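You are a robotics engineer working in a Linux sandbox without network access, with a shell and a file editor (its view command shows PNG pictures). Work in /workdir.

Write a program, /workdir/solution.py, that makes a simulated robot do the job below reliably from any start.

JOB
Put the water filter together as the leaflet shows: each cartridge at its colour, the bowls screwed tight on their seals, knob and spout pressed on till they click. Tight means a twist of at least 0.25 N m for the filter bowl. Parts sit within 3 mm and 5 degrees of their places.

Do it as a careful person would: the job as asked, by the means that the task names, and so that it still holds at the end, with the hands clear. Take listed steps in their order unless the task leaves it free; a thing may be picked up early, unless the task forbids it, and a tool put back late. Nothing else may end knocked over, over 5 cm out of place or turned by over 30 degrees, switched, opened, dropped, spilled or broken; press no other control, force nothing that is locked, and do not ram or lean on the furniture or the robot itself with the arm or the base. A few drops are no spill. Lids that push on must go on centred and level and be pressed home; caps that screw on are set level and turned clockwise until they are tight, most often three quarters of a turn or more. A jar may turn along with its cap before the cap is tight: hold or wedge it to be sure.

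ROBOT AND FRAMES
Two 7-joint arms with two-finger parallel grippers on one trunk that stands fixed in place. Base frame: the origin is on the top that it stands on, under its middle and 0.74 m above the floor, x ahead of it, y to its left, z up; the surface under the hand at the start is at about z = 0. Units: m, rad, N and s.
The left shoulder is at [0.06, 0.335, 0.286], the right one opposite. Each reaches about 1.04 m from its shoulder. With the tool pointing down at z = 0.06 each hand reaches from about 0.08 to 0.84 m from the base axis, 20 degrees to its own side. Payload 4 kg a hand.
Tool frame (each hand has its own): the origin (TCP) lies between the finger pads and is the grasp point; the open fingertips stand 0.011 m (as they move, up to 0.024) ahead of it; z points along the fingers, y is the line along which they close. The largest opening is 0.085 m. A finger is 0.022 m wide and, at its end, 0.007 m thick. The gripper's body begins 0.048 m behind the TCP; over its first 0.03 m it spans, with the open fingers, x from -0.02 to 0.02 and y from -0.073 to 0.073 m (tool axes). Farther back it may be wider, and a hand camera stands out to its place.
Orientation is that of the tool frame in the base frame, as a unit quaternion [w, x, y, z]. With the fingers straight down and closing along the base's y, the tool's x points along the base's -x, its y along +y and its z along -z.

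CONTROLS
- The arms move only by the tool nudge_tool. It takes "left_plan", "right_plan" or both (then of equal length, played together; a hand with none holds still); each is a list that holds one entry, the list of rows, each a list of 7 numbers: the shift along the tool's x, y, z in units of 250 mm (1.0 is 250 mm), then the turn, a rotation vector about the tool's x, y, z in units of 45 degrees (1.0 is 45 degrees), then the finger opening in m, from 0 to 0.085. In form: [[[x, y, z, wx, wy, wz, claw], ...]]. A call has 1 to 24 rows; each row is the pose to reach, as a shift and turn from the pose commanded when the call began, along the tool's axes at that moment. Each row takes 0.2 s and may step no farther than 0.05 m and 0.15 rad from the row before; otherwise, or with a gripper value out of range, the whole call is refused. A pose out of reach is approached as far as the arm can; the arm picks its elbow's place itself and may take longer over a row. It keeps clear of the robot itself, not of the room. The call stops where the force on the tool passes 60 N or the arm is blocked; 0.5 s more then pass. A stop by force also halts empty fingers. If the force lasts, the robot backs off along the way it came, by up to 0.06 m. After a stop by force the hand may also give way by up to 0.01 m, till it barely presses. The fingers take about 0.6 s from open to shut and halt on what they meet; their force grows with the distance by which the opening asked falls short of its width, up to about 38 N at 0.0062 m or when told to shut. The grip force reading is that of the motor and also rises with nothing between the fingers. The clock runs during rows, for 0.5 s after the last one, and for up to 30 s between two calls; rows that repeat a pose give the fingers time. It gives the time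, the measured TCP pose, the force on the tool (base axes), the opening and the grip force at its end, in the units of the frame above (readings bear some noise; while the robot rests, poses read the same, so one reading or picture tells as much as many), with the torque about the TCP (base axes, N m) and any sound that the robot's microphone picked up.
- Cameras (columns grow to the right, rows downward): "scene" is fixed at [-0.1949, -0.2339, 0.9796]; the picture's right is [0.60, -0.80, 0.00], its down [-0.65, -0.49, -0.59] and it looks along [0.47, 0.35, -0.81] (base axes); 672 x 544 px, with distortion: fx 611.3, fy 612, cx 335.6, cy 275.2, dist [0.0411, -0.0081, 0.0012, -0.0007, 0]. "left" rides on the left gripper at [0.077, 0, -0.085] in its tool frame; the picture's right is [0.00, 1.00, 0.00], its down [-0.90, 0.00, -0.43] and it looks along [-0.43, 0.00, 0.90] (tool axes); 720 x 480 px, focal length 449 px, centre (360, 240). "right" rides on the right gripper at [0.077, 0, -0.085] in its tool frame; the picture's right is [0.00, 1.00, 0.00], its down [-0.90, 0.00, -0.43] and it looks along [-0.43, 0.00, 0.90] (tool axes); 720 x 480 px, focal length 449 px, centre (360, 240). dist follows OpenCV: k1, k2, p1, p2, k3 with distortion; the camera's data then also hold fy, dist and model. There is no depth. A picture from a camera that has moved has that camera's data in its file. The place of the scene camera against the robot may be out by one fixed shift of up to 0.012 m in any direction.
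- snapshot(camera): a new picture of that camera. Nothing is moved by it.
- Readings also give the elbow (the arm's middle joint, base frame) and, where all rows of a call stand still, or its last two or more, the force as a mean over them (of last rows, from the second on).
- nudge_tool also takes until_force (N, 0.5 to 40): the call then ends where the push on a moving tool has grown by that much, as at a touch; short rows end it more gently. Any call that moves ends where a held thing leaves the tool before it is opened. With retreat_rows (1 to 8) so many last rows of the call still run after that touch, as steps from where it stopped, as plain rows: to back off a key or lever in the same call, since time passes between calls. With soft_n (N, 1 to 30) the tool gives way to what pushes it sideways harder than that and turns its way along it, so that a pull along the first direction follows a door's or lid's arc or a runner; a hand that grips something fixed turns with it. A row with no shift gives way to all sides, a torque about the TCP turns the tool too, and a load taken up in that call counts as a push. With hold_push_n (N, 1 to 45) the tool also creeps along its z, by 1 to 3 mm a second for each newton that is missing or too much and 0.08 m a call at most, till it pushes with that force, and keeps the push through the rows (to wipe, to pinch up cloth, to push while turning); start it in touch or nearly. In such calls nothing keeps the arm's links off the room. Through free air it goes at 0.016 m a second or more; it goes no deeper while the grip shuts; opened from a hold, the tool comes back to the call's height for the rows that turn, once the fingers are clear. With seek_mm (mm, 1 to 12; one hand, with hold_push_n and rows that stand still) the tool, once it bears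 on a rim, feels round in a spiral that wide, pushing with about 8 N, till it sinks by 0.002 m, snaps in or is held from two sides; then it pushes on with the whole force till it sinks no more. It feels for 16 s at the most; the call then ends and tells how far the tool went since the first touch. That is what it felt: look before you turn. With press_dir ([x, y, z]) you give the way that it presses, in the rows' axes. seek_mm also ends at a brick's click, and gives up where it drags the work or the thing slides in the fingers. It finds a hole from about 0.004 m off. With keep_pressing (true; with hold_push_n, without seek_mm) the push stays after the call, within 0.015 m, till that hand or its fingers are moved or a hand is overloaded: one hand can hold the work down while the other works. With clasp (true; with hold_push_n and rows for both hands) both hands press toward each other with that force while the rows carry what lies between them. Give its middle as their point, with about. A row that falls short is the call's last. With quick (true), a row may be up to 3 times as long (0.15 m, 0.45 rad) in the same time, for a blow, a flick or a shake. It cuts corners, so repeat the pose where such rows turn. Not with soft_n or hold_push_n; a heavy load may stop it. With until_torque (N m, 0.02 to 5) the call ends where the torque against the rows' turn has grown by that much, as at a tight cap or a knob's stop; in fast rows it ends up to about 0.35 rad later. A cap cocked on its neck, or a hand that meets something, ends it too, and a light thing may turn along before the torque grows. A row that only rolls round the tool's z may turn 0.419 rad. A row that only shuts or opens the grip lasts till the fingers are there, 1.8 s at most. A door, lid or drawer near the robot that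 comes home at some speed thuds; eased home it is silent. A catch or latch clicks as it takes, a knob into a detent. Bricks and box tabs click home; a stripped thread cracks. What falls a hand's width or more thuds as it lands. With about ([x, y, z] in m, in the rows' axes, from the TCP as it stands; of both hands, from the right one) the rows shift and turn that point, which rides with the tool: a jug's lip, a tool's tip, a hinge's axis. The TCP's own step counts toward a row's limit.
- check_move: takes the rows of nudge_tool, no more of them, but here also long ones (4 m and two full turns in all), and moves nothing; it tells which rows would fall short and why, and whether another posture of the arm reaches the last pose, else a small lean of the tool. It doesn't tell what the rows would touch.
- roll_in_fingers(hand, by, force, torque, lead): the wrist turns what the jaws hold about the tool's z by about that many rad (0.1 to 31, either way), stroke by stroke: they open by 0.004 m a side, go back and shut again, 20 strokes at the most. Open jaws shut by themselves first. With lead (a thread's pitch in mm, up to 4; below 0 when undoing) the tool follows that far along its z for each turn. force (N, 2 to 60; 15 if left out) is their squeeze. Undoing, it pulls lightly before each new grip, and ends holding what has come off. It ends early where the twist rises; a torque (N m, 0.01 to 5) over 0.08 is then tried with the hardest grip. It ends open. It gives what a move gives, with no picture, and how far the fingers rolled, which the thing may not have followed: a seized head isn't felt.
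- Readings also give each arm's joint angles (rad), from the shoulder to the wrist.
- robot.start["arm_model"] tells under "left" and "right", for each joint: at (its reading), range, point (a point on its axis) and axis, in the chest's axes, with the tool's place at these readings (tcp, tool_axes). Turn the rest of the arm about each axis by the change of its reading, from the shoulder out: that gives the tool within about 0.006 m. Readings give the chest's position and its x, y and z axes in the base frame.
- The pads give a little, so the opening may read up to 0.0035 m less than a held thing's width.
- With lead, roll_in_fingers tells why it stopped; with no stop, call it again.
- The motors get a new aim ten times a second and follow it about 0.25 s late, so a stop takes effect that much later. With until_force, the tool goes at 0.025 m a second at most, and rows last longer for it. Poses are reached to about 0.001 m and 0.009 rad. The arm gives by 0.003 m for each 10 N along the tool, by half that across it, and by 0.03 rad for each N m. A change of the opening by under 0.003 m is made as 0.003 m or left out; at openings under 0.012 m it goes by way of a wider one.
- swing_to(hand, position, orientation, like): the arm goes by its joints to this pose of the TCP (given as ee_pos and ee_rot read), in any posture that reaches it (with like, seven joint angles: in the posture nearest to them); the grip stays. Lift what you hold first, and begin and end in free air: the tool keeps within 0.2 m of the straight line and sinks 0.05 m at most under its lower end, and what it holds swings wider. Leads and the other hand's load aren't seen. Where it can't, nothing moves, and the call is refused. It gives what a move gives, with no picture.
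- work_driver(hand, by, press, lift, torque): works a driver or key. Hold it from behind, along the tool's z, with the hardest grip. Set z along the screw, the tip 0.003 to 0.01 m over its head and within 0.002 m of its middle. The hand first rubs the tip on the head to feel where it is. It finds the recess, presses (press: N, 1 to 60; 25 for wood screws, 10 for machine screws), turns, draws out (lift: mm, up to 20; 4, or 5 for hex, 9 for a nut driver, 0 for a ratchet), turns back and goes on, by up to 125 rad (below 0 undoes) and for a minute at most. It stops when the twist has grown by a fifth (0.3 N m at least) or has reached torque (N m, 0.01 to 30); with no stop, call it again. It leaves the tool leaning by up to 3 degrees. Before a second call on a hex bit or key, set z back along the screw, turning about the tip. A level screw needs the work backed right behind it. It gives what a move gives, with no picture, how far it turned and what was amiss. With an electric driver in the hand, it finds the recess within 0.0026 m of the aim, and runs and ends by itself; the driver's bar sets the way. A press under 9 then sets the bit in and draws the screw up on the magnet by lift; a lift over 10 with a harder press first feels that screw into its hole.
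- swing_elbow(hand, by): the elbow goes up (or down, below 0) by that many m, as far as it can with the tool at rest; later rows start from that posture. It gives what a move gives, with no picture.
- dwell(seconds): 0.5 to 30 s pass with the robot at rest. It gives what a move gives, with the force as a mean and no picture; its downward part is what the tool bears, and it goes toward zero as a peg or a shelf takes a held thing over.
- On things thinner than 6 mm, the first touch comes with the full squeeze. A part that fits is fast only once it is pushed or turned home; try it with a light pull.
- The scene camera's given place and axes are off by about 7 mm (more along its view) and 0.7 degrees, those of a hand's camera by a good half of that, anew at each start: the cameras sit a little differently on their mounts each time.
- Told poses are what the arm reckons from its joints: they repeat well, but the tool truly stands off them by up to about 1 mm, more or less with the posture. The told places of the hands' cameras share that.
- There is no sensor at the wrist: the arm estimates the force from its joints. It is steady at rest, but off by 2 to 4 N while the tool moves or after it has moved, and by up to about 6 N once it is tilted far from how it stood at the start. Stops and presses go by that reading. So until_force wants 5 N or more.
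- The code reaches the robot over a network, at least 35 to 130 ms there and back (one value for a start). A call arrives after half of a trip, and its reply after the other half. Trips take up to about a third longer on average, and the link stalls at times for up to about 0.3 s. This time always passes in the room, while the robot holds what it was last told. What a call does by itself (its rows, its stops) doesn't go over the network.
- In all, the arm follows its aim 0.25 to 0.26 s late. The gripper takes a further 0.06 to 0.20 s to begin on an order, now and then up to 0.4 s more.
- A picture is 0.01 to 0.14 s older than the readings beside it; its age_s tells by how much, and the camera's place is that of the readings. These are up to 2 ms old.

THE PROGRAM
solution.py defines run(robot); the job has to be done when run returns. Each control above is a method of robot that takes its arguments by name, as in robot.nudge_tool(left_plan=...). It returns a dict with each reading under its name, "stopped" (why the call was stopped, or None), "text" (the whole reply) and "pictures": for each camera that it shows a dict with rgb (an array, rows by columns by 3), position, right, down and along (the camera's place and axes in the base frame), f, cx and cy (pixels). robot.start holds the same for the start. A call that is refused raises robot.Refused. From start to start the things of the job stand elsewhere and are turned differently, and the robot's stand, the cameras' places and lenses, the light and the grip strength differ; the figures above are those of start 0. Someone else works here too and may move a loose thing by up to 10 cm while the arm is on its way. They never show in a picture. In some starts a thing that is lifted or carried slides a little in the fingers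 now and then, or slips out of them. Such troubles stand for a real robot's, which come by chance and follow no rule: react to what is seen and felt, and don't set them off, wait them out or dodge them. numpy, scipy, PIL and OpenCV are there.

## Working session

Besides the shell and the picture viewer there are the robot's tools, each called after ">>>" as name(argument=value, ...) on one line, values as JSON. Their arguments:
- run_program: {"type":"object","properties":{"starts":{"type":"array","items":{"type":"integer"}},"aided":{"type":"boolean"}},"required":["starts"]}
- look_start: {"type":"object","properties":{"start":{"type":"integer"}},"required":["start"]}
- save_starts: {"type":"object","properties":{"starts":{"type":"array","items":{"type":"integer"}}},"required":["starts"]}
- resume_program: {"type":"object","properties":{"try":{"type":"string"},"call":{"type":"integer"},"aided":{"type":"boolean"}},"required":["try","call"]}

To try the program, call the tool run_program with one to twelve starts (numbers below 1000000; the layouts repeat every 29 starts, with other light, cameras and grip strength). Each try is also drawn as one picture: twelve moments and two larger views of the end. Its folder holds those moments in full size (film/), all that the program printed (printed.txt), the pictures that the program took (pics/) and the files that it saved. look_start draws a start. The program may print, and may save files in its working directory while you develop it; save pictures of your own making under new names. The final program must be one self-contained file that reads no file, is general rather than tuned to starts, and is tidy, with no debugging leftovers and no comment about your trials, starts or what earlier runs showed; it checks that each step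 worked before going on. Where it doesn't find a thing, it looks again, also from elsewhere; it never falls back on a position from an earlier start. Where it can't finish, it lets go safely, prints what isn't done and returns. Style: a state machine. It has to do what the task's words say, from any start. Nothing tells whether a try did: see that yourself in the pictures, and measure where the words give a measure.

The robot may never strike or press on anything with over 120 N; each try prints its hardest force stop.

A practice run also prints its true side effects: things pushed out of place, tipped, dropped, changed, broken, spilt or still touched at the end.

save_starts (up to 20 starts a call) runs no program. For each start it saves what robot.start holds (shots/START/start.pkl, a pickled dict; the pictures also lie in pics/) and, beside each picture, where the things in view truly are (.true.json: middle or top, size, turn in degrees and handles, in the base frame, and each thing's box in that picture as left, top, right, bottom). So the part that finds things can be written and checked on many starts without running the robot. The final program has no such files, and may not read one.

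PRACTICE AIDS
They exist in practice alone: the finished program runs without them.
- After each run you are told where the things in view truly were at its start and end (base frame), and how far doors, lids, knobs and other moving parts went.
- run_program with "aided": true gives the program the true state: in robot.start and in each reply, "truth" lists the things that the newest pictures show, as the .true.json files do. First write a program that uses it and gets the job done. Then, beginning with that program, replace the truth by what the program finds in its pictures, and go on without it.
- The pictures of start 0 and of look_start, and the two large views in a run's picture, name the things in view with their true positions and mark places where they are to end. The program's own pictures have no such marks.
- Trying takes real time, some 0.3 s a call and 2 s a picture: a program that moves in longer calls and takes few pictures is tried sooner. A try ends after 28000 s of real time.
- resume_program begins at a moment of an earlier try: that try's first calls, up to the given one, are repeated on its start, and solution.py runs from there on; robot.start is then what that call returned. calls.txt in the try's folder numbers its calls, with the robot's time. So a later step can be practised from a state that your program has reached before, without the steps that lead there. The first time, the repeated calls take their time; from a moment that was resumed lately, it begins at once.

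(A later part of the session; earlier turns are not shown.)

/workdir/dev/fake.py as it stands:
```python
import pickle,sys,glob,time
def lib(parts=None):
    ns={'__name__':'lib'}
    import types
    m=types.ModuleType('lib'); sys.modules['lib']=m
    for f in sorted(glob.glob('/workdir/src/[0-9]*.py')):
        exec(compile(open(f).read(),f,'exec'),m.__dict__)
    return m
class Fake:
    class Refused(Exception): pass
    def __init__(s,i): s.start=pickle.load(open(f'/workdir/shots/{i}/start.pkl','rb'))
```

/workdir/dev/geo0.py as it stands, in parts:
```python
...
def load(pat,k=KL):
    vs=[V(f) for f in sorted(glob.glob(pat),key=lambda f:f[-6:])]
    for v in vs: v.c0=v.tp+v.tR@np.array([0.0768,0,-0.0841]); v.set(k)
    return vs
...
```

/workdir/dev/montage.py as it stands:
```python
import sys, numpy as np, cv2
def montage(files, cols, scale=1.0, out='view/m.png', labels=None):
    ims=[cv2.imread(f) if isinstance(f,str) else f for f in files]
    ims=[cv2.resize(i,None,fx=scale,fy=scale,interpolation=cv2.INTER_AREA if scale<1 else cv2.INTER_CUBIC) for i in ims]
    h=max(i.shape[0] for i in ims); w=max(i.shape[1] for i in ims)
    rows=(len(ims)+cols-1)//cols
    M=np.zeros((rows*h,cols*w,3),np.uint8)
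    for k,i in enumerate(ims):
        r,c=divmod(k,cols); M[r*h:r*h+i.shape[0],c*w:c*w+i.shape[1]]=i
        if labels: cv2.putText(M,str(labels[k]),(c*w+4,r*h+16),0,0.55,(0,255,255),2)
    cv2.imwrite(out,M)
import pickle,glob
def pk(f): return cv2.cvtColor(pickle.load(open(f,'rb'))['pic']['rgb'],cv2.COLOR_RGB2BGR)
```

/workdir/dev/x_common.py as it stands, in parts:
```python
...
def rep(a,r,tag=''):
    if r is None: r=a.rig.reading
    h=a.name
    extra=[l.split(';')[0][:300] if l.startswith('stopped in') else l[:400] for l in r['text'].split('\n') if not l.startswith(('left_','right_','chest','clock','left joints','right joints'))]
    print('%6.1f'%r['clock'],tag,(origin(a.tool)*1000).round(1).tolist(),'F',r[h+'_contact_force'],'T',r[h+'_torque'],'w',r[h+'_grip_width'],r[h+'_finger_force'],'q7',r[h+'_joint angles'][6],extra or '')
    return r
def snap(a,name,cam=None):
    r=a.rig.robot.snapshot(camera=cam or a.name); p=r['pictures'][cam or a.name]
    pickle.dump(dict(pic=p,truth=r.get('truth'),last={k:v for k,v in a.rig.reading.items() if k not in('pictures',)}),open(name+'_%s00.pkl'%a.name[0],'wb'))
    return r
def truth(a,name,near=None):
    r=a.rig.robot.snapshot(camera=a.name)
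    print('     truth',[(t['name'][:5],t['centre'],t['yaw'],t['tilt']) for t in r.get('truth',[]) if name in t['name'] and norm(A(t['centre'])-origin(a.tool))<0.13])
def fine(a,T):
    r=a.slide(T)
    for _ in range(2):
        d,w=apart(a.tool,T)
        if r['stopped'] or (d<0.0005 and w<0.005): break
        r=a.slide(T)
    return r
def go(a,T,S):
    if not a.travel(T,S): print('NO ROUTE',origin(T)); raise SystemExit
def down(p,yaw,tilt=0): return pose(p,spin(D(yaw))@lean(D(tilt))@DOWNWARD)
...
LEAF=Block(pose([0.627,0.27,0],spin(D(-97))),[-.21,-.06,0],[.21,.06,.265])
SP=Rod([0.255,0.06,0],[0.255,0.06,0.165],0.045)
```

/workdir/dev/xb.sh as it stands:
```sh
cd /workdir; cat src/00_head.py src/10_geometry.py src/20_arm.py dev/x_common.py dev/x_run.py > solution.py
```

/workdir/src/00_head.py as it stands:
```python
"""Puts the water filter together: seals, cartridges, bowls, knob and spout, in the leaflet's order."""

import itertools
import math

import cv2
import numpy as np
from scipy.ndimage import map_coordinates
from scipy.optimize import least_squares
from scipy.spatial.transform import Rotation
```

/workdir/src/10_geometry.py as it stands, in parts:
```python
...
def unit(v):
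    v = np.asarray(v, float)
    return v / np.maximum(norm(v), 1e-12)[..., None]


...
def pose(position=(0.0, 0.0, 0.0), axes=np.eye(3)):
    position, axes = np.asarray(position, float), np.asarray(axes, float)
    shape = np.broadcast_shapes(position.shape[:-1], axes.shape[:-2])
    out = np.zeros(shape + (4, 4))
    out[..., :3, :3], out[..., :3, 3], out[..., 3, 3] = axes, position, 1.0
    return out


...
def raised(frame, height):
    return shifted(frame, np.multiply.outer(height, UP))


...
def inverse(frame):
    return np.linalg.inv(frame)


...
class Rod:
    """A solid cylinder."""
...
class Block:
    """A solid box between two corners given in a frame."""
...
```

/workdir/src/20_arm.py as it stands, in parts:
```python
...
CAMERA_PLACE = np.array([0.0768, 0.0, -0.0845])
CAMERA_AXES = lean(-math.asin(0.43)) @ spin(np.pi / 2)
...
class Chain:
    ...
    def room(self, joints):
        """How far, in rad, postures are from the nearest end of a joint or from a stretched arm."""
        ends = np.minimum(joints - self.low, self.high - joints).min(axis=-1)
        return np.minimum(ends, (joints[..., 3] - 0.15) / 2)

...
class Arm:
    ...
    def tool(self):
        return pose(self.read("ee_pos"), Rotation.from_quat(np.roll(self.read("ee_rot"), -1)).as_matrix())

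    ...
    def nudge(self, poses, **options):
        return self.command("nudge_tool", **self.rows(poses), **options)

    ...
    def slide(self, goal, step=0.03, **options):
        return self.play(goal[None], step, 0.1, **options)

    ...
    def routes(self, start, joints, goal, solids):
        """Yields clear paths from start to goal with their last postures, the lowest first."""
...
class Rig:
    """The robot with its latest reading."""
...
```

>>> resume_program(try="020_start58", call=169, aided=true)

```text
start 58: the program ran to its end; ended at 337 s after 47 calls; force stops 0; side effects: none; picture: runs/023_start58/film.png
truly, at the start (base frame, m): rubber seal middle [0.244, 0.319, 0.023], turned -87.0 degrees; white cartridge middle [0.453, 0.507, 0.052], turned -85.0 degrees; rubber seal middle [0.248, 0.239, 0.023], turned -87.0 degrees; green cartridge middle [0.326, 0.573, 0.052], turned 80.0 degrees; rubber seal middle [0.252, 0.16, 0.023], turned -87.0 degrees; filter bowl middle [0.193, -0.097, 0.028], turned -83.0 degrees; filter bowl middle [0.413, -0.061, 0.028], turned 94.0 degrees; filter bowl middle [0.447, -0.258, 0.028], turned 146.0 degrees; spout middle [0.257, 0.055, 0.086], turned 3.0 degrees; tap knob middle [0.12, 0.05, 0.013], turned 103.0 degrees; leaflet middle [0.627, 0.27, 0.133], turned -97.0 degrees; parts board middle [0.249, 0.208, 0.016], turned -87.0 degrees
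truly, at the end (base frame, m): rubber seal middle [0.247, 0.327, 0.023], turned -87.0 degrees; white cartridge middle [0.394, 0.328, 0.086], turned -90.0 degrees; rubber seal middle [0.258, 0.247, 0.022], turned -72.0 degrees; green cartridge middle [0.395, 0.241, 0.086], turned 80.0 degrees; rubber seal middle [0.394, 0.152, 0.037], turned -91.0 degrees; black cartridge middle [0.395, 0.152, 0.086], turned 118.0 degrees; filter bowl middle [0.193, -0.097, 0.028], turned -83.0 degrees; filter bowl middle [0.395, 0.152, 0.093], turned 173.0 degrees; filter bowl middle [0.447, -0.258, 0.028], turned 146.0 degrees; spout middle [0.259, 0.064, 0.086], turned 3.0 degrees; tap knob middle [0.368, 0.065, 0.056], turned 176.0 degrees; parts board middle [0.253, 0.217, 0.016], turned -88.0 degrees; leaflet middle [0.627, 0.27, 0.133], turned -97.0 degrees
[0.063, 0.06]
-135 -15
[0.058, 0.061]
 318.0 grip [60.4, 64.0, 29.2] F [0.0, 0.0, -0.3] T [-0.1, -0.07, 0.04] w 0.0272 48.0 q7 -0.705 
     truth [('tap k', [0.058, 0.061, 0.117], 104.0, 0)]
-90
     truth [('tap k', [0.367, 0.065, 0.072], 152.0, 3)]
 325.1 touch [366.8, 68.4, 84.6] F [-0.7, 1.7, 0.6] T [-0.26, -0.11, 0.26] w 0.0275 48.0 q7 0.332 ['stopped in row 4 (right hand): the force on the tool changed by as much as was asked']
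     truth [('tap k', [0.367, 0.066, 0.067], 152.0, 3)]
 326.9 push10 [367.4, 69.4, 83.1] F [-1.6, 0.3, 11.0] T [-0.59, -0.03, 0.18] w 0.0275 47.9 q7 0.33 
     truth [('tap k', [0.367, 0.067, 0.065], 152.0, 4)]
 328.8 push15 [367.4, 69.4, 83.0] F [-2.8, -1.1, 15.8] T [-0.41, -0.07, 0.15] w 0.0275 47.3 q7 0.33 
     truth [('tap k', [0.367, 0.067, 0.065], 152.0, 4)]
 330.6 push20 [367.5, 69.7, 82.6] F [-3.8, -1.8, 20.4] T [-0.52, -0.15, 0.26] w 0.0275 47.3 q7 0.326 
     truth [('tap k', [0.367, 0.067, 0.065], 152.0, 2)]
 332.4 push25 [367.4, 69.9, 82.3] F [-4.6, -3.8, 24.2] T [0.2, -0.32, 0.39] w 0.0275 47.9 q7 0.325 
     truth [('tap k', [0.367, 0.067, 0.065], 152.0, 1)]
 334.3 push30 [367.4, 71.0, 81.1] F [-5.2, -3.2, 28.9] T [0.22, -0.25, 0.39] w 0.0275 47.6 q7 0.325 
     truth [('tap k', [0.367, 0.068, 0.064], 152.0, 6)]
     truth [('tap k', [0.368, 0.065, 0.056], 176.0, 0)]
```

```bash
cd /workdir && d=$(ls -d runs/* | tail -1); tail -1 $d/calls.txt;  python3 -c "
import sys; sys.path.insert(0,'dev')
from montage import *
fs=sorted(glob.glob('$d/mast*.pkl')+glob.glob('$d/knob*.pkl'))
montage([pk(f) for f in fs],3,0.65,'view/m.png',[f.split('/')[-1][:6] for f in fs])"
```

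```text
216 337.3 s snapshot
```

View /workdir/view/m.png

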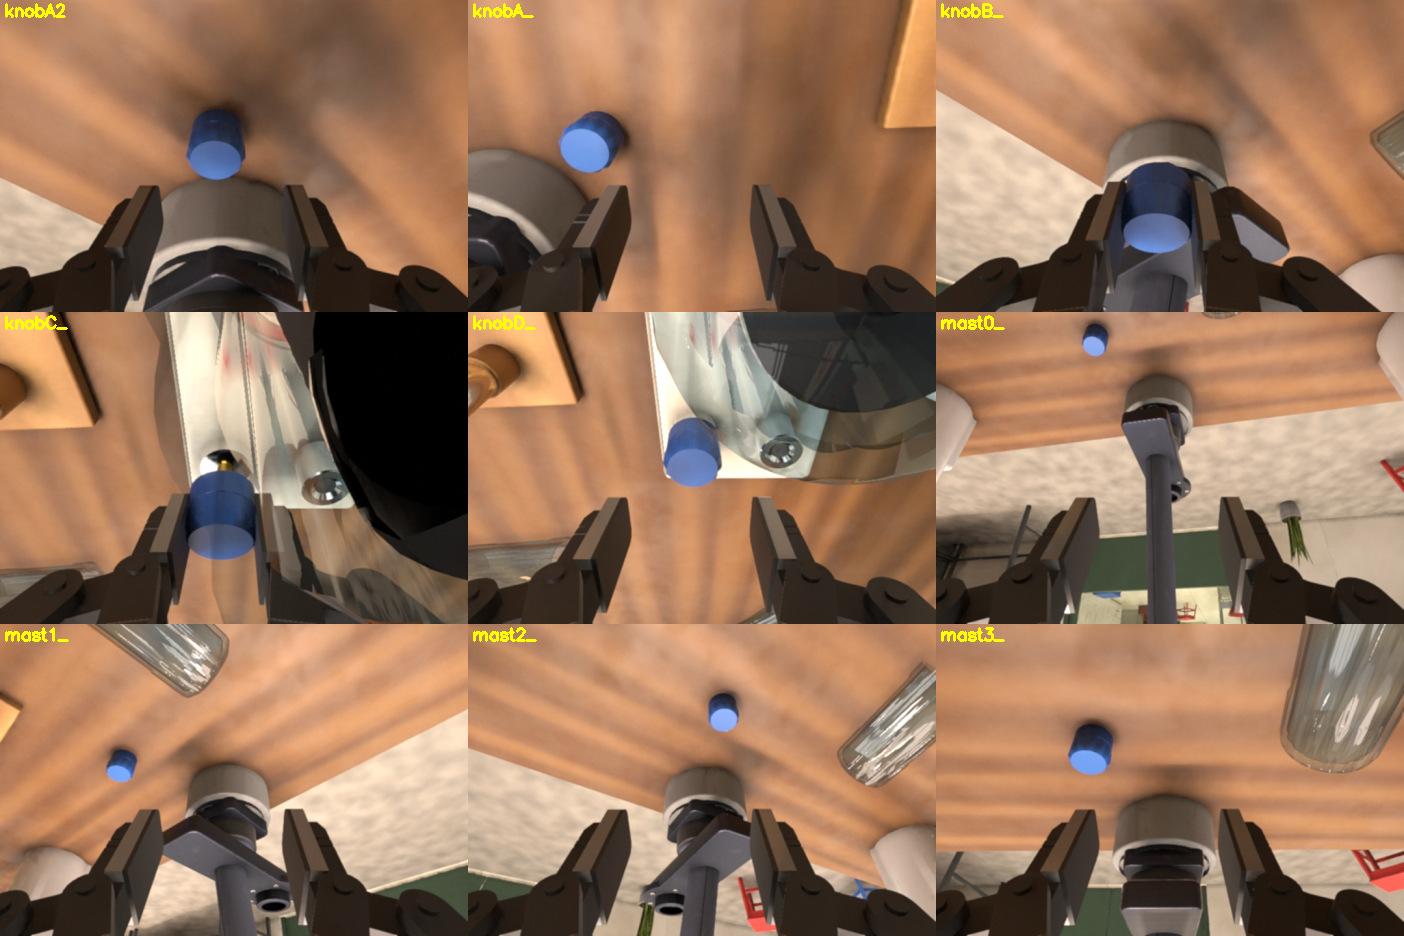

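```bash
cd /workdir && cat > dev/x_run.py <<'EOF'
def run(robot):
    rig=Rig(robot); L,R=rig.arms['left'],rig.arms['right']
    a=R; a.opening=0.05
    a.slide(raised(a.tool,0.08))
    S=[LEAF,SP,Block(pose(),[0.34,0,0],[0.445,0.38,0.056]),Block(pose(),[0.37,0.21,0],[0.42,0.35,0.14]),Rod([0.3948,0.1515,0],[0.3948,0.1515,0.148],0.0285),Rod([.19,-.04,.028],[.19,-.15,.028],.03)]
    st=[0.3676,0.0646]
    a.opening=0.0
    go(a,down(st+[0.13],170),S); snap(a,'knobE'); fine(a,down(st+[0.1],170))
    rep(a,a.slide(down(st+[0.08],170),0.003,until_force=6),'touch'); truth(a,'knob')
    for f in (10,15,20,25,30,35,40,45):
        r=rep(a,a.nudge(np.tile(a.tool,(4,1,1)),hold_push_n=f),'push%d'%f)
        if r.get('heard'): break
    a.slide(raised(a.tool,0.01)); rep(a,a.slide(down(st+[0.08],170),0.003,until_force=6),'touch');
    a.slide(raised(a.tool,0.05)); snap(a,'knobF'); truth(a,'knob')
    a.slide(down([0.32,0.0,0.14],170)); a.slide(down([0.32,0.0,0.035],170)); rep(a,a.slide(down([0.32,0.0,0.01],170),0.003,until_force=6),'table')
    a.slide(down([0.32,0.0,0.14],170))
EOF
bash dev/xb.sh
```

```text
(no output)
```

>>> resume_program(try="023_start58", call=214, aided=true)

```text
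start 58: the program ran to its end; ended at 360 s after 22 calls; force stops 0; side effects: none; picture: runs/024_start58/film.png
truly, at the start (base frame, m): rubber seal middle [0.244, 0.319, 0.023], turned -87.0 degrees; white cartridge middle [0.453, 0.507, 0.052], turned -85.0 degrees; rubber seal middle [0.248, 0.239, 0.023], turned -87.0 degrees; green cartridge middle [0.326, 0.573, 0.052], turned 80.0 degrees; rubber seal middle [0.252, 0.16, 0.023], turned -87.0 degrees; filter bowl middle [0.193, -0.097, 0.028], turned -83.0 degrees; filter bowl middle [0.413, -0.061, 0.028], turned 94.0 degrees; filter bowl middle [0.447, -0.258, 0.028], turned 146.0 degrees; spout middle [0.257, 0.055, 0.086], turned 3.0 degrees; tap knob middle [0.12, 0.05, 0.013], turned 103.0 degrees; leaflet middle [0.627, 0.27, 0.133], turned -97.0 degrees; parts board middle [0.249, 0.208, 0.016], turned -87.0 degrees
truly, at the end (base frame, m): rubber seal middle [0.247, 0.327, 0.023], turned -87.0 degrees; white cartridge middle [0.394, 0.328, 0.086], turned -90.0 degrees; rubber seal middle [0.258, 0.247, 0.022], turned -72.0 degrees; green cartridge middle [0.395, 0.241, 0.086], turned 80.0 degrees; rubber seal middle [0.394, 0.152, 0.037], turned -91.0 degrees; black cartridge middle [0.395, 0.152, 0.086], turned 118.0 degrees; filter bowl middle [0.193, -0.097, 0.028], turned -83.0 degrees; filter bowl middle [0.395, 0.152, 0.093], turned 173.0 degrees; filter bowl middle [0.447, -0.258, 0.028], turned 146.0 degrees; spout middle [0.259, 0.064, 0.086], turned 3.0 degrees; tap knob middle [0.368, 0.065, 0.055], turned 166.0 degrees; parts board middle [0.253, 0.217, 0.016], turned -88.0 degrees; leaflet middle [0.627, 0.27, 0.133], turned -97.0 degrees
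 346.0 touch [368.0, 64.8, 92.2] F [0.9, 0.0, 2.0] T [-0.17, 0.24, 0.12] w 0.0 37.9 q7 -1.038 ['stopped in row 6 (right hand): the force on the tool changed by as much as was asked']
     truth [('tap k', [0.368, 0.065, 0.056], 166.0, 0)]
 347.4 push10 [368.0, 64.7, 92.1] F [0.2, -1.2, 8.8] T [-0.1, 0.17, 0.06] w 0.0 37.9 q7 -1.047 
 348.8 push15 [368.0, 64.8, 92.0] F [-1.4, -3.1, 16.4] T [-0.17, 0.22, 0.06] w 0.0 37.2 q7 -1.045 
 350.2 push20 [368.0, 64.8, 91.9] F [-2.1, -4.1, 20.0] T [-0.19, 0.25, 0.06] w 0.0 38.1 q7 -1.045 
 351.5 push25 [368.0, 64.6, 91.1] F [-4.1, -4.6, 23.7] T [-0.44, 0.12, 0.05] w 0.0 37.9 q7 -1.045 ['heard: snap']
 353.4 touch [367.9, 64.4, 91.2] F [0.2, 1.2, 0.7] T [-0.23, 0.08, 0.11] w 0.0 38.6 q7 -1.045 ['stopped in row 3 (right hand): the force on the tool changed by as much as was asked']
     truth [('tap k', [0.368, 0.065, 0.055], 166.0, 0)]
 358.9 table [319.8, -0.3, 24.1] F [0.5, 0.9, 2.3] T [-0.35, 0.13, 0.14] w 0.0 38.1 q7 -1.025 ['stopped in row 6 (right hand): the force on the tool changed by as much as was asked']
```

```bash
cd /workdir && cp dev/x_run.py dev/x_knob_ok.py && cat > dev/t6.py <<'EOF'
import sys,json,glob; sys.path.insert(0,'dev')
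from fake import *; m=lib(); globals().update({k:v for k,v in vars(m).items() if not k.startswith('__')})
def camera_pose(eye,target,up):
    along=unit(np.array(target,float)-eye); right=unit(np.cross(along,up)); 
    return pose(eye,np.stack([right,np.cross(along,right),along],-1))@inverse(pose(CAMERA_PLACE,CAMERA_AXES))
for i in range(29):
    T={}
    for f in glob.glob(f'shots/{i}/pics/*.true.json'):
        j=json.load(open(f)); 
        for t in (j if isinstance(j,list) else j.get('things',j)): T[(t['name'],tuple(t['centre']))]=t
    g=lambda n:[t for t in T.values() if n in t['name']]
    rig=Rig(Fake(i)); out=[]
    for a in rig.arms.values():
        s=1 if a.name=='left' else -1; q=a.joints; st=a.tool
        for e,t in [((.6,s*.22,.6),(.7,s*.2,0)),((.36,s*.08,.58),(.28,0,0)),((.36,s*.33,.62),(.3,s*.36,0))]:
            G=camera_pose(e,t,[1,0,0]); r=next(a.routes(st,q,G,[]),None)
            out.append('%.2f'%a.chain.room(r[1]) if r else 'NO')
            if r: q=r[1]; st=G
    b=g('board'); l=g('leaflet'); sp=g('spout')
    print(i,'B',b and (b[0]['centre'][:2],b[0]['yaw']),'L',l and (l[0]['centre'][:2],l[0]['yaw']),'S',sp and b and (sp[0]['yaw']-b[0]['yaw'])%360,out)
EOF
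python3 dev/t6.py
```

```text
0 B ([0.249, 0.208], -87.0) L ([0.627, 0.27], -97.0) S 90.0 ['0.59', '0.56', '0.40', '0.60', '0.55', '0.32']
1 B ([0.242, 0.09], -100.0) L ([0.637, 0.226], -98.0) S 90.0 ['0.59', '0.56', '0.40', '0.58', '0.57', '0.42']
2 B ([0.219, 0.17], -99.0) L ([0.648, 0.191], -83.0) S 90.0 ['0.58', '0.57', '0.42', '0.59', '0.56', '0.41']
3 B ([0.284, 0.169], -94.0) L ([0.654, 0.239], -87.0) S 90.0 ['0.58', 'NO', '0.40', '0.60', '0.55', '0.33']
4 B ([0.262, 0.109], -87.0) L ([0.603, 0.069], -97.0) S 90.0 ['0.59', '0.56', '0.40', '0.58', '0.57', '0.42']
5 B ([0.261, 0.175], -95.0) L ([0.665, 0.073], -88.0) S 90.0 ['0.60', '0.55', '0.29', '0.59', '0.56', '0.39']
6 B ([0.2, 0.176], -85.0) L ([0.568, 0.175], -78.0) S 90.0 ['0.48', '0.32', '0.06', '0.59', '0.56', '0.41']
7 B ([0.232, 0.154], -73.0) L ([0.629, 0.124], -79.0) S 90.0 ['0.59', '0.56', '0.40', '0.59', '0.56', '0.41']
8 B ([0.224, 0.152], -85.0) L ([0.598, 0.139], -78.0) S 90.0 ['0.59', '0.56', '0.41', '0.59', '0.56', '0.41']
9 B ([0.256, 0.164], -90.0) L ([0.647, 0.103], -86.0) S 90.0 ['0.58', '0.57', '0.42', '0.59', '0.56', '0.41']
10 B [] L ([0.592, 0.135], -90.0) S [] ['0.59', 'NO', '0.42', '0.60', '0.55', '0.25']
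11 B ([0.209, 0.186], -90.0) L ([0.572, 0.075], -95.0) S 90.0 ['0.60', '0.55', '0.28', '0.59', '0.56', '0.37']
12 B ([0.241, 0.19], -101.0) L ([0.653, -0.015], -91.0) S 90.0 ['0.59', '0.57', '0.42', '0.59', '0.56', '0.41']
13 B ([0.225, 0.182], -89.0) L ([0.627, 0.164], -92.0) S 90.0 ['0.58', '0.57', '0.42', '0.59', '0.57', '0.42']
14 B ([0.25, 0.204], -111.0) L ([0.602, 0.199], -95.0) S 90.0 ['0.58', '0.57', '0.42', '0.59', '0.56', '0.39']
15 B ([0.215, 0.229], -75.0) L ([0.641, 0.221], -85.0) S 90.0 ['0.59', '0.56', '0.38', '0.60', '0.55', '0.29']
16 B ([0.516, -0.133], 1.0) L ([0.523, 0.31], 3.0) S 90.0 ['0.59', '0.56', '0.39', '0.58', '0.57', '0.42']
17 B ([0.233, 0.121], -89.0) L ([0.538, 0.022], -98.0) S 90.0 ['0.59', '0.56', '0.40', '0.58', '0.57', '0.42']
18 B ([0.201, 0.2], -97.0) L ([0.612, 0.123], -91.0) S 90.0 ['0.60', '0.55', '0.34', '0.60', '0.55', '0.31']
19 B [] L ([0.528, 0.04], -84.0) S [] ['0.59', '0.56', '0.35', '0.60', '0.54', '0.24']
20 B ([0.613, 0.074], -177.0) L ([0.484, -0.302], 179.0) S 90.0 ['0.58', '0.57', '0.42', '0.59', '0.56', '0.40']
21 B ([0.226, 0.164], -86.0) L ([0.629, 0.155], -93.0) S 90.0 ['0.59', '0.56', '0.41', '0.59', '0.56', '0.41']
22 B ([0.248, 0.207], -80.0) L ([0.621, 0.114], -92.0) S 90.0 ['0.59', '0.56', '0.40', '0.59', '0.56', '0.42']
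23 B ([0.176, 0.092], -74.0) L ([0.583, 0.112], -97.0) S 90.0 ['0.59', '0.56', '0.40', '0.60', '0.55', '0.32']
24 B ([0.228, -0.008], -82.0) L ([0.623, -0.099], -93.0) S 90.0 ['0.60', '0.55', '0.32', '0.59', 'NO', '0.40']
25 B ([0.261, 0.179], -86.0) L ([0.639, 0.115], -89.0) S 90.0 ['0.59', '0.56', '0.41', '0.59', '0.57', '0.42']
26 B ([0.237, 0.107], -99.0) L ([0.613, 0.123], -99.0) S 90.0 ['0.59', '0.56', '0.41', '0.59', '0.56', '0.40']
27 B ([0.233, 0.125], -106.0) L ([0.633, 0.153], -91.0) S 90.0 ['0.59', '0.56', '0.41', '0.58', '0.57', '0.42']
28 B ([0.214, 0.142], -76.0) L ([0.651, 0.166], -94.0) S 90.0 ['0.59', '0.56', '0.40', '0.59', '0.56', '0.41']
```

```bash
cd /workdir && cat >> dev/x_common.py <<'EOF'
def camera_pose(eye,target,up):
    along=unit(np.array(target,float)-eye); right=unit(np.cross(along,up))
    return pose(eye,np.stack([right,np.cross(along,right),along],-1))@inverse(pose(CAMERA_PLACE,CAMERA_AXES))
EOF
cat > dev/x_run.py <<'EOF'
def run(robot):
    rig=Rig(robot); L,R=rig.arms['left'],rig.arms['right']
    S=[Block(pose(),[0.1,-1,0],[1.2,1,0.27])]
    V=lambda a,k:(lambda s:camera_pose(*[((.36,s*.33,.62),(.3,s*.36,0)),((.6,s*.22,.6),(.7,s*.2,0)),((.36,s*.08,.58),(.28,0,0))][k],[1,0,0]))(1 if a is L else -1)
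    order=sorted([L,R],key=lambda a:-abs(a.tool[1,3]))
    for a in order: go(a,V(a,0),S)
    for a in order: snap(a,'s0')
    for a in order:
        for k in (1,2): go(a,V(a,k),S); snap(a,'s%d'%k)
        if a is order[0]: go(a,V(a,0),S)
    pickle.dump({k:v for k,v in robot.start.items() if k!='pictures'},open('start.pkl','wb'))
EOF
bash dev/xb.sh
```

```text
(no output)
```

>>> run_program(starts=[88,90,93,97,103,106,107,110,111,114,115,102], aided=true)

```text
start 88: the program ran to its end; ended at 26 s after 22 calls; force stops 0; side effects: none; picture: runs/025_start88/film.png
truly, at the start (base frame, m): rubber seal middle [0.261, 0.2, 0.023], turned -100.0 degrees; white cartridge middle [0.448, 0.344, 0.052], turned 166.0 degrees; rubber seal middle [0.247, 0.121, 0.023], turned -100.0 degrees; green cartridge middle [0.421, 0.448, 0.052], turned -64.0 degrees; rubber seal middle [0.234, 0.042, 0.023], turned -100.0 degrees; black cartridge middle [0.338, 0.38, 0.052], turned -111.0 degrees; filter bowl middle [0.242, -0.243, 0.028], turned -123.0 degrees; filter bowl middle [0.529, -0.096, 0.028], turned -104.0 degrees; filter bowl middle [0.424, -0.234, 0.028], turned -99.0 degrees; spout middle [0.216, -0.061, 0.086], turned -10.0 degrees; tap knob middle [0.119, -0.104, 0.013], turned -70.0 degrees; leaflet middle [0.637, 0.226, 0.133], turned -98.0 degrees; parts board middle [0.242, 0.09, 0.016], turned -100.0 degrees
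truly, at the end (base frame, m): rubber seal middle [0.261, 0.2, 0.023], turned -100.0 degrees; white cartridge middle [0.448, 0.344, 0.052], turned 166.0 degrees; rubber seal middle [0.247, 0.121, 0.023], turned -100.0 degrees; green cartridge middle [0.421, 0.448, 0.052], turned -64.0 degrees; rubber seal middle [0.234, 0.042, 0.023], turned -100.0 degrees; black cartridge middle [0.338, 0.38, 0.052], turned -111.0 degrees; filter bowl middle [0.242, -0.243, 0.028], turned -123.0 degrees; filter bowl middle [0.529, -0.096, 0.028], turned -104.0 degrees; filter bowl middle [0.424, -0.234, 0.028], turned -99.0 degrees; spout middle [0.216, -0.061, 0.086], turned -10.0 degrees; tap knob middle [0.119, -0.104, 0.013], turned -70.0 degrees

start 90: the program ran to its end; ended at 26 s after 22 calls; force stops 0; side effects: none; picture: runs/025_start90/film.png
truly, at the start (base frame, m): rubber seal middle [0.292, 0.281, 0.023], turned -94.0 degrees; white cartridge middle [0.496, 0.354, 0.052], turned 177.0 degrees; rubber seal middle [0.286, 0.201, 0.023], turned -94.0 degrees; green cartridge middle [0.418, 0.454, 0.052], turned -77.0 degrees; rubber seal middle [0.28, 0.121, 0.023], turned -94.0 degrees; black cartridge middle [0.269, 0.413, 0.052], turned -76.0 degrees; filter bowl middle [0.153, 0.013, 0.028], turned 107.0 degrees; filter bowl middle [0.339, -0.085, 0.054], turned -117.0 degrees; filter bowl middle [0.253, -0.19, 0.028], turned -80.0 degrees; spout middle [0.272, 0.017, 0.086], turned -4.0 degrees; tap knob middle [0.191, 0.088, 0.013], turned 166.0 degrees; leaflet middle [0.654, 0.24, 0.133], turned -87.0 degrees; parts board middle [0.284, 0.169, 0.016], turned -94.0 degrees
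truly, at the end (base frame, m): rubber seal middle [0.292, 0.281, 0.023], turned -94.0 degrees; white cartridge middle [0.496, 0.354, 0.052], turned 177.0 degrees; rubber seal middle [0.286, 0.201, 0.023], turned -94.0 degrees; green cartridge middle [0.418, 0.454, 0.052], turned -77.0 degrees; rubber seal middle [0.28, 0.121, 0.023], turned -94.0 degrees; black cartridge middle [0.269, 0.413, 0.052], turned -76.0 degrees; filter bowl middle [0.153, 0.013, 0.028], turned 107.0 degrees; filter bowl middle [0.339, -0.085, 0.054], turned -117.0 degrees; filter bowl middle [0.253, -0.19, 0.028], turned -80.0 degrees; spout middle [0.272, 0.017, 0.086], turned -4.0 degrees; tap knob middle [0.191, 0.088, 0.013], turned 166.0 degrees

start 93: the program ran to its end; ended at 25 s after 22 calls; force stops 0; side effects: none; picture: runs/025_start93/film.png
truly, at the start (base frame, m): rubber seal middle [0.19, 0.288, 0.023], turned -85.0 degrees; white cartridge middle [0.322, 0.459, 0.052], turned 26.0 degrees; rubber seal middle [0.197, 0.208, 0.023], turned -85.0 degrees; green cartridge middle [0.392, 0.544, 0.052], turned -153.0 degrees; rubber seal middle [0.205, 0.128, 0.023], turned -85.0 degrees; black cartridge middle [0.241, 0.379, 0.052], turned 33.0 degrees; filter bowl middle [0.07, -0.171, 0.028], turned 171.0 degrees; filter bowl middle [0.437, -0.146, 0.028], turned 107.0 degrees; filter bowl middle [0.498, -0.262, 0.028], turned -174.0 degrees; spout middle [0.215, 0.024, 0.086], turned 5.0 degrees; tap knob middle [0.099, 0.01, 0.013], turned 119.0 degrees; leaflet middle [0.568, 0.175, 0.133], turned -78.0 degrees; parts board middle [0.2, 0.176, 0.016], turned -85.0 degrees
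truly, at the end (base frame, m): rubber seal middle [0.19, 0.288, 0.023], turned -85.0 degrees; white cartridge middle [0.322, 0.459, 0.052], turned 26.0 degrees; rubber seal middle [0.197, 0.208, 0.023], turned -85.0 degrees; green cartridge middle [0.392, 0.544, 0.052], turned -153.0 degrees; rubber seal middle [0.205, 0.128, 0.023], turned -85.0 degrees; black cartridge middle [0.241, 0.379, 0.052], turned 33.0 degrees; filter bowl middle [0.07, -0.171, 0.028], turned 171.0 degrees; filter bowl middle [0.437, -0.146, 0.028], turned 107.0 degrees; filter bowl middle [0.498, -0.262, 0.028], turned -174.0 degrees; spout middle [0.215, 0.024, 0.086], turned 5.0 degrees; tap knob middle [0.099, 0.01, 0.013], turned 119.0 degrees

start 97: the program ran to its end; ended at 26 s after 22 calls; force stops 0; side effects: none; picture: runs/025_start97/film.png
truly, at the start (base frame, m): rubber seal middle [0.23, 0.405, 0.023], turned -102.0 degrees; white cartridge middle [0.465, 0.551, 0.052], turned -169.0 degrees; rubber seal middle [0.214, 0.327, 0.023], turned -102.0 degrees; green cartridge middle [0.262, 0.571, 0.052], turned 123.0 degrees; rubber seal middle [0.198, 0.248, 0.023], turned -102.0 degrees; black cartridge middle [0.354, 0.477, 0.052], turned -3.0 degrees; filter bowl middle [0.284, -0.051, 0.028], turned -167.0 degrees; filter bowl middle [0.417, 0.009, 0.028], turned 138.0 degrees; filter bowl middle [0.283, -0.21, 0.028], turned 158.0 degrees; spout middle [0.177, 0.146, 0.086], turned -12.0 degrees; leaflet middle [0.592, 0.135, 0.133], turned -90.0 degrees; parts board middle [0.207, 0.295, 0.016], turned -102.0 degrees
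truly, at the end (base frame, m): rubber seal middle [0.23, 0.405, 0.023], turned -102.0 degrees; white cartridge middle [0.465, 0.551, 0.052], turned -169.0 degrees; rubber seal middle [0.214, 0.327, 0.023], turned -102.0 degrees; green cartridge middle [0.262, 0.571, 0.052], turned 123.0 degrees; rubber seal middle [0.198, 0.248, 0.023], turned -102.0 degrees; black cartridge middle [0.354, 0.477, 0.052], turned -3.0 degrees; filter bowl middle [0.284, -0.051, 0.028], turned -167.0 degrees; filter bowl middle [0.417, 0.009, 0.028], turned 138.0 degrees; filter bowl middle [0.283, -0.21, 0.028], turned 158.0 degrees; spout middle [0.177, 0.146, 0.086], turned -12.0 degrees; tap knob middle [0.126, 0.06, 0.013], turned -144.0 degrees

start 103: the program ran to its end; ended at 27 s after 22 calls; force stops 0; side effects: none; picture: runs/025_start103/film.png
truly, at the start (base frame, m): rubber seal middle [0.404, -0.135, 0.023], turned 1.0 degrees; white cartridge middle [0.325, 0.113, 0.052], turned -33.0 degrees; rubber seal middle [0.484, -0.133, 0.023], turned 1.0 degrees; green cartridge middle [0.253, 0.112, 0.052], turned -177.0 degrees; rubber seal middle [0.564, -0.131, 0.023], turned 1.0 degrees; black cartridge middle [0.264, -0.131, 0.052], turned 59.0 degrees; filter bowl middle [0.668, -0.269, 0.028], turned -2.0 degrees; filter bowl middle [0.781, 0.087, 0.028], turned 165.0 degrees; filter bowl middle [0.982, 0.057, 0.028], turned -58.0 degrees; spout middle [0.668, -0.129, 0.086], turned 91.0 degrees; tap knob middle [0.744, -0.142, 0.013], turned 157.0 degrees; leaflet middle [0.523, 0.31, 0.133], turned 3.0 degrees; parts board middle [0.516, -0.132, 0.016], turned 1.0 degrees
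truly, at the end (base frame, m): rubber seal middle [0.404, -0.135, 0.023], turned 1.0 degrees; white cartridge middle [0.325, 0.113, 0.052], turned -33.0 degrees; rubber seal middle [0.484, -0.133, 0.023], turned 1.0 degrees; green cartridge middle [0.253, 0.112, 0.052], turned -177.0 degrees; rubber seal middle [0.564, -0.131, 0.023], turned 1.0 degrees; black cartridge middle [0.264, -0.131, 0.052], turned 59.0 degrees; filter bowl middle [0.668, -0.269, 0.028], turned -2.0 degrees; filter bowl middle [0.781, 0.087, 0.028], turned 165.0 degrees; filter bowl middle [0.982, 0.057, 0.028], turned -58.0 degrees; spout middle [0.668, -0.129, 0.086], turned 91.0 degrees; tap knob middle [0.744, -0.142, 0.013], turned 157.0 degrees

start 106: the program ran to its end; ended at 25 s after 22 calls; force stops 0; side effects: none; picture: runs/025_start106/film.png
truly, at the start (base frame, m): rubber seal middle [0.181, 0.126, 0.023], turned -92.0 degrees; white cartridge middle [0.293, 0.401, 0.052], turned 110.0 degrees; rubber seal middle [0.178, 0.046, 0.023], turned -92.0 degrees; green cartridge middle [0.184, 0.424, 0.052], turned -61.0 degrees; rubber seal middle [0.175, -0.033, 0.023], turned -92.0 degrees; black cartridge middle [0.03, 0.187, 0.052], turned 142.0 degrees; filter bowl middle [0.171, -0.262, 0.028], turned -88.0 degrees; filter bowl middle [0.366, -0.266, 0.028], turned 179.0 degrees; filter bowl middle [0.244, -0.391, 0.028], turned -87.0 degrees; spout middle [0.171, -0.138, 0.086], turned -2.0 degrees; tap knob middle [0.065, -0.083, 0.013], turned 139.0 degrees; leaflet middle [0.528, 0.04, 0.133], turned -84.0 degrees
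truly, at the end (base frame, m): rubber seal middle [0.181, 0.126, 0.023], turned -92.0 degrees; white cartridge middle [0.293, 0.401, 0.052], turned 110.0 degrees; rubber seal middle [0.178, 0.046, 0.023], turned -92.0 degrees; green cartridge middle [0.184, 0.424, 0.052], turned -61.0 degrees; rubber seal middle [0.175, -0.033, 0.023], turned -92.0 degrees; black cartridge middle [0.03, 0.187, 0.052], turned 142.0 degrees; filter bowl middle [0.171, -0.262, 0.028], turned -88.0 degrees; filter bowl middle [0.366, -0.266, 0.028], turned 179.0 degrees; filter bowl middle [0.244, -0.391, 0.028], turned -87.0 degrees; spout middle [0.171, -0.138, 0.086], turned -2.0 degrees; tap knob middle [0.065, -0.083, 0.013], turned 139.0 degrees; leaflet middle [0.528, 0.04, 0.133], turned -84.0 degrees

start 107: the program ran to its end; ended at 25 s after 22 calls; force stops 0; side effects: none; picture: runs/025_start107/film.png
truly, at the start (base frame, m): rubber seal middle [0.724, 0.08, 0.023], turned -177.0 degrees; white cartridge middle [0.821, -0.006, 0.052], turned 60.0 degrees; rubber seal middle [0.645, 0.076, 0.023], turned -177.0 degrees; green cartridge middle [0.881, 0.079, 0.052], turned -16.0 degrees; rubber seal middle [0.565, 0.072, 0.023], turned -177.0 degrees; black cartridge middle [0.808, 0.104, 0.052], turned -119.0 degrees; filter bowl middle [0.214, 0.129, 0.028], turned 74.0 degrees; filter bowl middle [0.296, -0.111, 0.028], turned 14.0 degrees; filter bowl middle [0.147, -0.154, 0.028], turned 15.0 degrees; spout middle [0.46, 0.066, 0.086], turned -87.0 degrees; tap knob middle [0.476, 0.18, 0.013], turned -60.0 degrees; leaflet middle [0.484, -0.302, 0.133], turned 179.0 degrees; parts board middle [0.613, 0.074, 0.016], turned -177.0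 degrees
truly, at the end (base frame, m): rubber seal middle [0.724, 0.08, 0.023], turned -177.0 degrees; white cartridge middle [0.821, -0.006, 0.052], turned 60.0 degrees; rubber seal middle [0.645, 0.076, 0.023], turned -177.0 degrees; green cartridge middle [0.881, 0.079, 0.052], turned -16.0 degrees; rubber seal middle [0.565, 0.072, 0.023], turned -177.0 degrees; black cartridge middle [0.808, 0.104, 0.052], turned -119.0 degrees; filter bowl middle [0.214, 0.129, 0.028], turned 74.0 degrees; filter bowl middle [0.296, -0.111, 0.028], turned 14.0 degrees; filter bowl middle [0.147, -0.154, 0.028], turned 15.0 degrees; spout middle [0.46, 0.066, 0.086], turned -87.0 degrees; tap knob middle [0.476, 0.18, 0.013], turned -60.0 degrees

start 110: the program ran to its end; ended at 25 s after 22 calls; force stops 0; side effects: none; picture: runs/025_start110/film.png
truly, at the start (base frame, m): rubber seal middle [0.145, 0.199, 0.023], turned -74.0 degrees; white cartridge middle [0.275, 0.333, 0.052], turned -109.0 degrees; rubber seal middle [0.167, 0.123, 0.023], turned -74.0 degrees; green cartridge middle [0.206, 0.374, 0.052], turned -95.0 degrees; rubber seal middle [0.19, 0.046, 0.023], turned -74.0 degrees; black cartridge middle [0.295, 0.243, 0.052], turned -132.0 degrees; filter bowl middle [0.515, -0.187, 0.028], turned 124.0 degrees; filter bowl middle [0.45, -0.328, 0.028], turned 161.0 degrees; spout middle [0.219, -0.054, 0.086], turned 16.0 degrees; tap knob middle [0.245, -0.158, 0.013], turned 142.0 degrees; leaflet middle [0.583, 0.112, 0.133], turned -97.0 degrees
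truly, at the end (base frame, m): rubber seal middle [0.145, 0.199, 0.023], turned -74.0 degrees; white cartridge middle [0.275, 0.333, 0.052], turned -109.0 degrees; rubber seal middle [0.167, 0.123, 0.023], turned -74.0 degrees; green cartridge middle [0.206, 0.374, 0.052], turned -95.0 degrees; rubber seal middle [0.19, 0.046, 0.023], turned -74.0 degrees; black cartridge middle [0.295, 0.243, 0.052], turned -132.0 degrees; filter bowl middle [0.208, -0.308, 0.028], turned -85.0 degrees; filter bowl middle [0.515, -0.187, 0.028], turned 124.0 degrees; filter bowl middle [0.45, -0.328, 0.028], turned 161.0 degrees; spout middle [0.219, -0.054, 0.086], turned 16.0 degrees; tap knob middle [0.245, -0.158, 0.013], turned 142.0 degrees

start 111: the program ran to its end; ended at 25 s after 22 calls; force stops 0; side effects: none; picture: runs/025_start111/film.png
truly, at the start (base frame, m): rubber seal middle [0.212, 0.103, 0.023], turned -82.0 degrees; white cartridge middle [0.476, 0.131, 0.052], turned 118.0 degrees; rubber seal middle [0.224, 0.024, 0.023], turned -82.0 degrees; green cartridge middle [0.55, 0.31, 0.052], turned -130.0 degrees; rubber seal middle [0.236, -0.056, 0.023], turned -82.0 degrees; black cartridge middle [0.404, 0.174, 0.052], turned -156.0 degrees; filter bowl middle [0.226, -0.336, 0.028], turned -142.0 degrees; filter bowl middle [0.443, -0.384, 0.029], turned 94.0 degrees; filter bowl middle [0.419, -0.522, 0.028], turned 38.0 degrees; spout middle [0.251, -0.159, 0.086], turned 8.0 degrees; tap knob middle [0.333, -0.232, 0.013], turned 95.0 degrees; leaflet middle [0.623, -0.099, 0.133], turned -93.0 degrees; parts board middle [0.228, -0.008, 0.016], turned -82.0 degrees
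truly, at the end (base frame, m): rubber seal middle [0.212, 0.103, 0.023], turned -82.0 degrees; white cartridge middle [0.476, 0.131, 0.052], turned 118.0 degrees; rubber seal middle [0.224, 0.024, 0.023], turned -82.0 degrees; green cartridge middle [0.55, 0.31, 0.052], turned -130.0 degrees; rubber seal middle [0.236, -0.056, 0.023], turned -82.0 degrees; black cartridge middle [0.404, 0.174, 0.052], turned -156.0 degrees; filter bowl middle [0.226, -0.336, 0.028], turned -142.0 degrees; filter bowl middle [0.443, -0.384, 0.029], turned 94.0 degrees; filter bowl middle [0.419, -0.522, 0.028], turned 38.0 degrees; spout middle [0.251, -0.159, 0.086], turned 8.0 degrees; tap knob middle [0.333, -0.232, 0.013], turned 95.0 degrees

start 114: the program ran to its end; ended at 27 s after 22 calls; force stops 0; side effects: none; picture: runs/025_start114/film.png
truly, at the start (base frame, m): rubber seal middle [0.265, 0.232, 0.023], turned -106.0 degrees; white cartridge middle [0.479, 0.305, 0.052], turned -46.0 degrees; rubber seal middle [0.242, 0.155, 0.023], turned -106.0 degrees; green cartridge middle [0.482, 0.405, 0.052], turned 15.0 degrees; rubber seal middle [0.22, 0.079, 0.023], turned -106.0 degrees; black cartridge middle [0.307, 0.327, 0.052], turned -36.0 degrees; filter bowl middle [0.311, -0.169, 0.054], turned -116.0 degrees; filter bowl middle [0.537, -0.181, 0.028], turned 126.0 degrees; filter bowl middle [0.366, -0.314, 0.028], turned 167.0 degrees; spout middle [0.191, -0.022, 0.086], turned -16.0 degrees; tap knob middle [0.208, -0.111, 0.013], turned 39.0 degrees; leaflet middle [0.633, 0.153, 0.133], turned -91.0 degrees; parts board middle [0.233, 0.125, 0.016], turned -106.0 degrees
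truly, at the end (base frame, m): rubber seal middle [0.265, 0.232, 0.023], turned -106.0 degrees; white cartridge middle [0.479, 0.305, 0.052], turned -46.0 degrees; rubber seal middle [0.242, 0.155, 0.023], turned -106.0 degrees; green cartridge middle [0.482, 0.405, 0.052], turned 15.0 degrees; rubber seal middle [0.22, 0.079, 0.023], turned -106.0 degrees; black cartridge middle [0.307, 0.327, 0.052], turned -36.0 degrees; filter bowl middle [0.311, -0.169, 0.054], turned -116.0 degrees; filter bowl middle [0.537, -0.181, 0.028], turned 126.0 degrees; filter bowl middle [0.366, -0.314, 0.028], turned 167.0 degrees; spout middle [0.191, -0.022, 0.086], turned -16.0 degrees; tap knob middle [0.208, -0.111, 0.013], turned 39.0 degrees

start 115: the program ran to its end; ended at 27 s after 22 calls; force stops 0; side effects: none; picture: runs/025_start115/film.png
truly, at the start (base frame, m): rubber seal middle [0.186, 0.251, 0.023], turned -76.0 degrees; white cartridge middle [0.385, 0.346, 0.052], turned 29.0 degrees; rubber seal middle [0.206, 0.173, 0.023], turned -76.0 degrees; green cartridge middle [0.316, 0.389, 0.052], turned -99.0 degrees; rubber seal middle [0.226, 0.096, 0.023], turned -76.0 degrees; black cartridge middle [0.343, 0.478, 0.052], turned -32.0 degrees; filter bowl middle [0.324, -0.188, 0.028], turned -59.0 degrees; filter bowl middle [0.507, -0.124, 0.028], turned 71.0 degrees; filter bowl middle [0.384, -0.331, 0.028], turned -157.0 degrees; spout middle [0.252, -0.006, 0.086], turned 14.0 degrees; tap knob middle [0.296, -0.079, 0.013], turned -3.0 degrees; parts board middle [0.214, 0.142, 0.016], turned -76.0 degrees; leaflet middle [0.651, 0.166, 0.133], turned -94.0 degrees
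truly, at the end (base frame, m): rubber seal middle [0.186, 0.251, 0.023], turned -76.0 degrees; white cartridge middle [0.385, 0.346, 0.052], turned 29.0 degrees; rubber seal middle [0.206, 0.173, 0.023], turned -76.0 degrees; green cartridge middle [0.316, 0.389, 0.052], turned -99.0 degrees; rubber seal middle [0.226, 0.096, 0.023], turned -76.0 degrees; filter bowl middle [0.324, -0.188, 0.028], turned -59.0 degrees; filter bowl middle [0.507, -0.124, 0.028], turned 71.0 degrees; filter bowl middle [0.384, -0.331, 0.028], turned -157.0 degrees; spout middle [0.252, -0.006, 0.086], turned 14.0 degrees; tap knob middle [0.296, -0.079, 0.013], turned -3.0 degrees

start 102: the program ran to its end; ended at 27 s after 22 calls; force stops 0; side effects: none; picture: runs/025_start102/film.png
truly, at the start (base frame, m): rubber seal middle [0.186, 0.337, 0.023], turned -75.0 degrees; white cartridge middle [0.406, 0.452, 0.052], turned 46.0 degrees; rubber seal middle [0.207, 0.26, 0.023], turned -75.0 degrees; green cartridge middle [0.533, 0.547, 0.052], turned -144.0 degrees; black cartridge middle [0.212, 0.464, 0.052], turned 14.0 degrees; filter bowl middle [0.311, -0.138, 0.028], turned 150.0 degrees; filter bowl middle [0.605, -0.127, 0.028], turned -57.0 degrees; filter bowl middle [0.438, -0.266, 0.028], turned -39.0 degrees; spout middle [0.255, 0.082, 0.086], turned 15.0 degrees; tap knob middle [0.157, 0.034, 0.013], turned -166.0 degrees; leaflet middle [0.641, 0.221, 0.133], turned -85.0 degrees; parts board middle [0.215, 0.229, 0.016], turned -75.0 degrees
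truly, at the end (base frame, m): rubber seal middle [0.186, 0.337, 0.023], turned -75.0 degrees; white cartridge middle [0.406, 0.452, 0.052], turned 46.0 degrees; rubber seal middle [0.207, 0.26, 0.023], turned -75.0 degrees; green cartridge middle [0.533, 0.547, 0.052], turned -144.0 degrees; rubber seal middle [0.227, 0.183, 0.023], turned -75.0 degrees; black cartridge middle [0.212, 0.464, 0.052], turned 14.0 degrees; filter bowl middle [0.311, -0.138, 0.028], turned 150.0 degrees; filter bowl middle [0.605, -0.127, 0.028], turned -57.0 degrees; filter bowl middle [0.438, -0.266, 0.028], turned -39.0 degrees; spout middle [0.255, 0.082, 0.086], turned 15.0 degrees; tap knob middle [0.157, 0.034, 0.013], turned -166.0 degrees
```

```bash
cd /workdir; ls -d runs/* | tail -12; ls $(ls -d runs/* | tail -1)
```

```text
runs/025_start102
runs/025_start103
runs/025_start106
runs/025_start107
runs/025_start110
runs/025_start111
runs/025_start114
runs/025_start115
runs/025_start88
runs/025_start90
runs/025_start93
runs/025_start97
calls.txt
film
film.png
pics
printed.txt
s0_l00.pkl
s0_r00.pkl
s1_l00.pkl
s1_r00.pkl
s2_l00.pkl
s2_r00.pkl
solution.py
start.pkl
```

```bash
cd /workdir && python3 -c "
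import sys; sys.path.insert(0,'dev')
from montage import *
ims=[];lab=[]
for s in (90,103,106,107):
  for f in ['s0_l','s1_l','s2_l','s2_r','s1_r','s0_r']:
    ims.append(pk(f'runs/025_start{s}/{f}00.pkl')); lab.append(f'{s} {f}')
montage(ims,6,0.42,'view/m.png',lab)"
```

```text
(no output)
```

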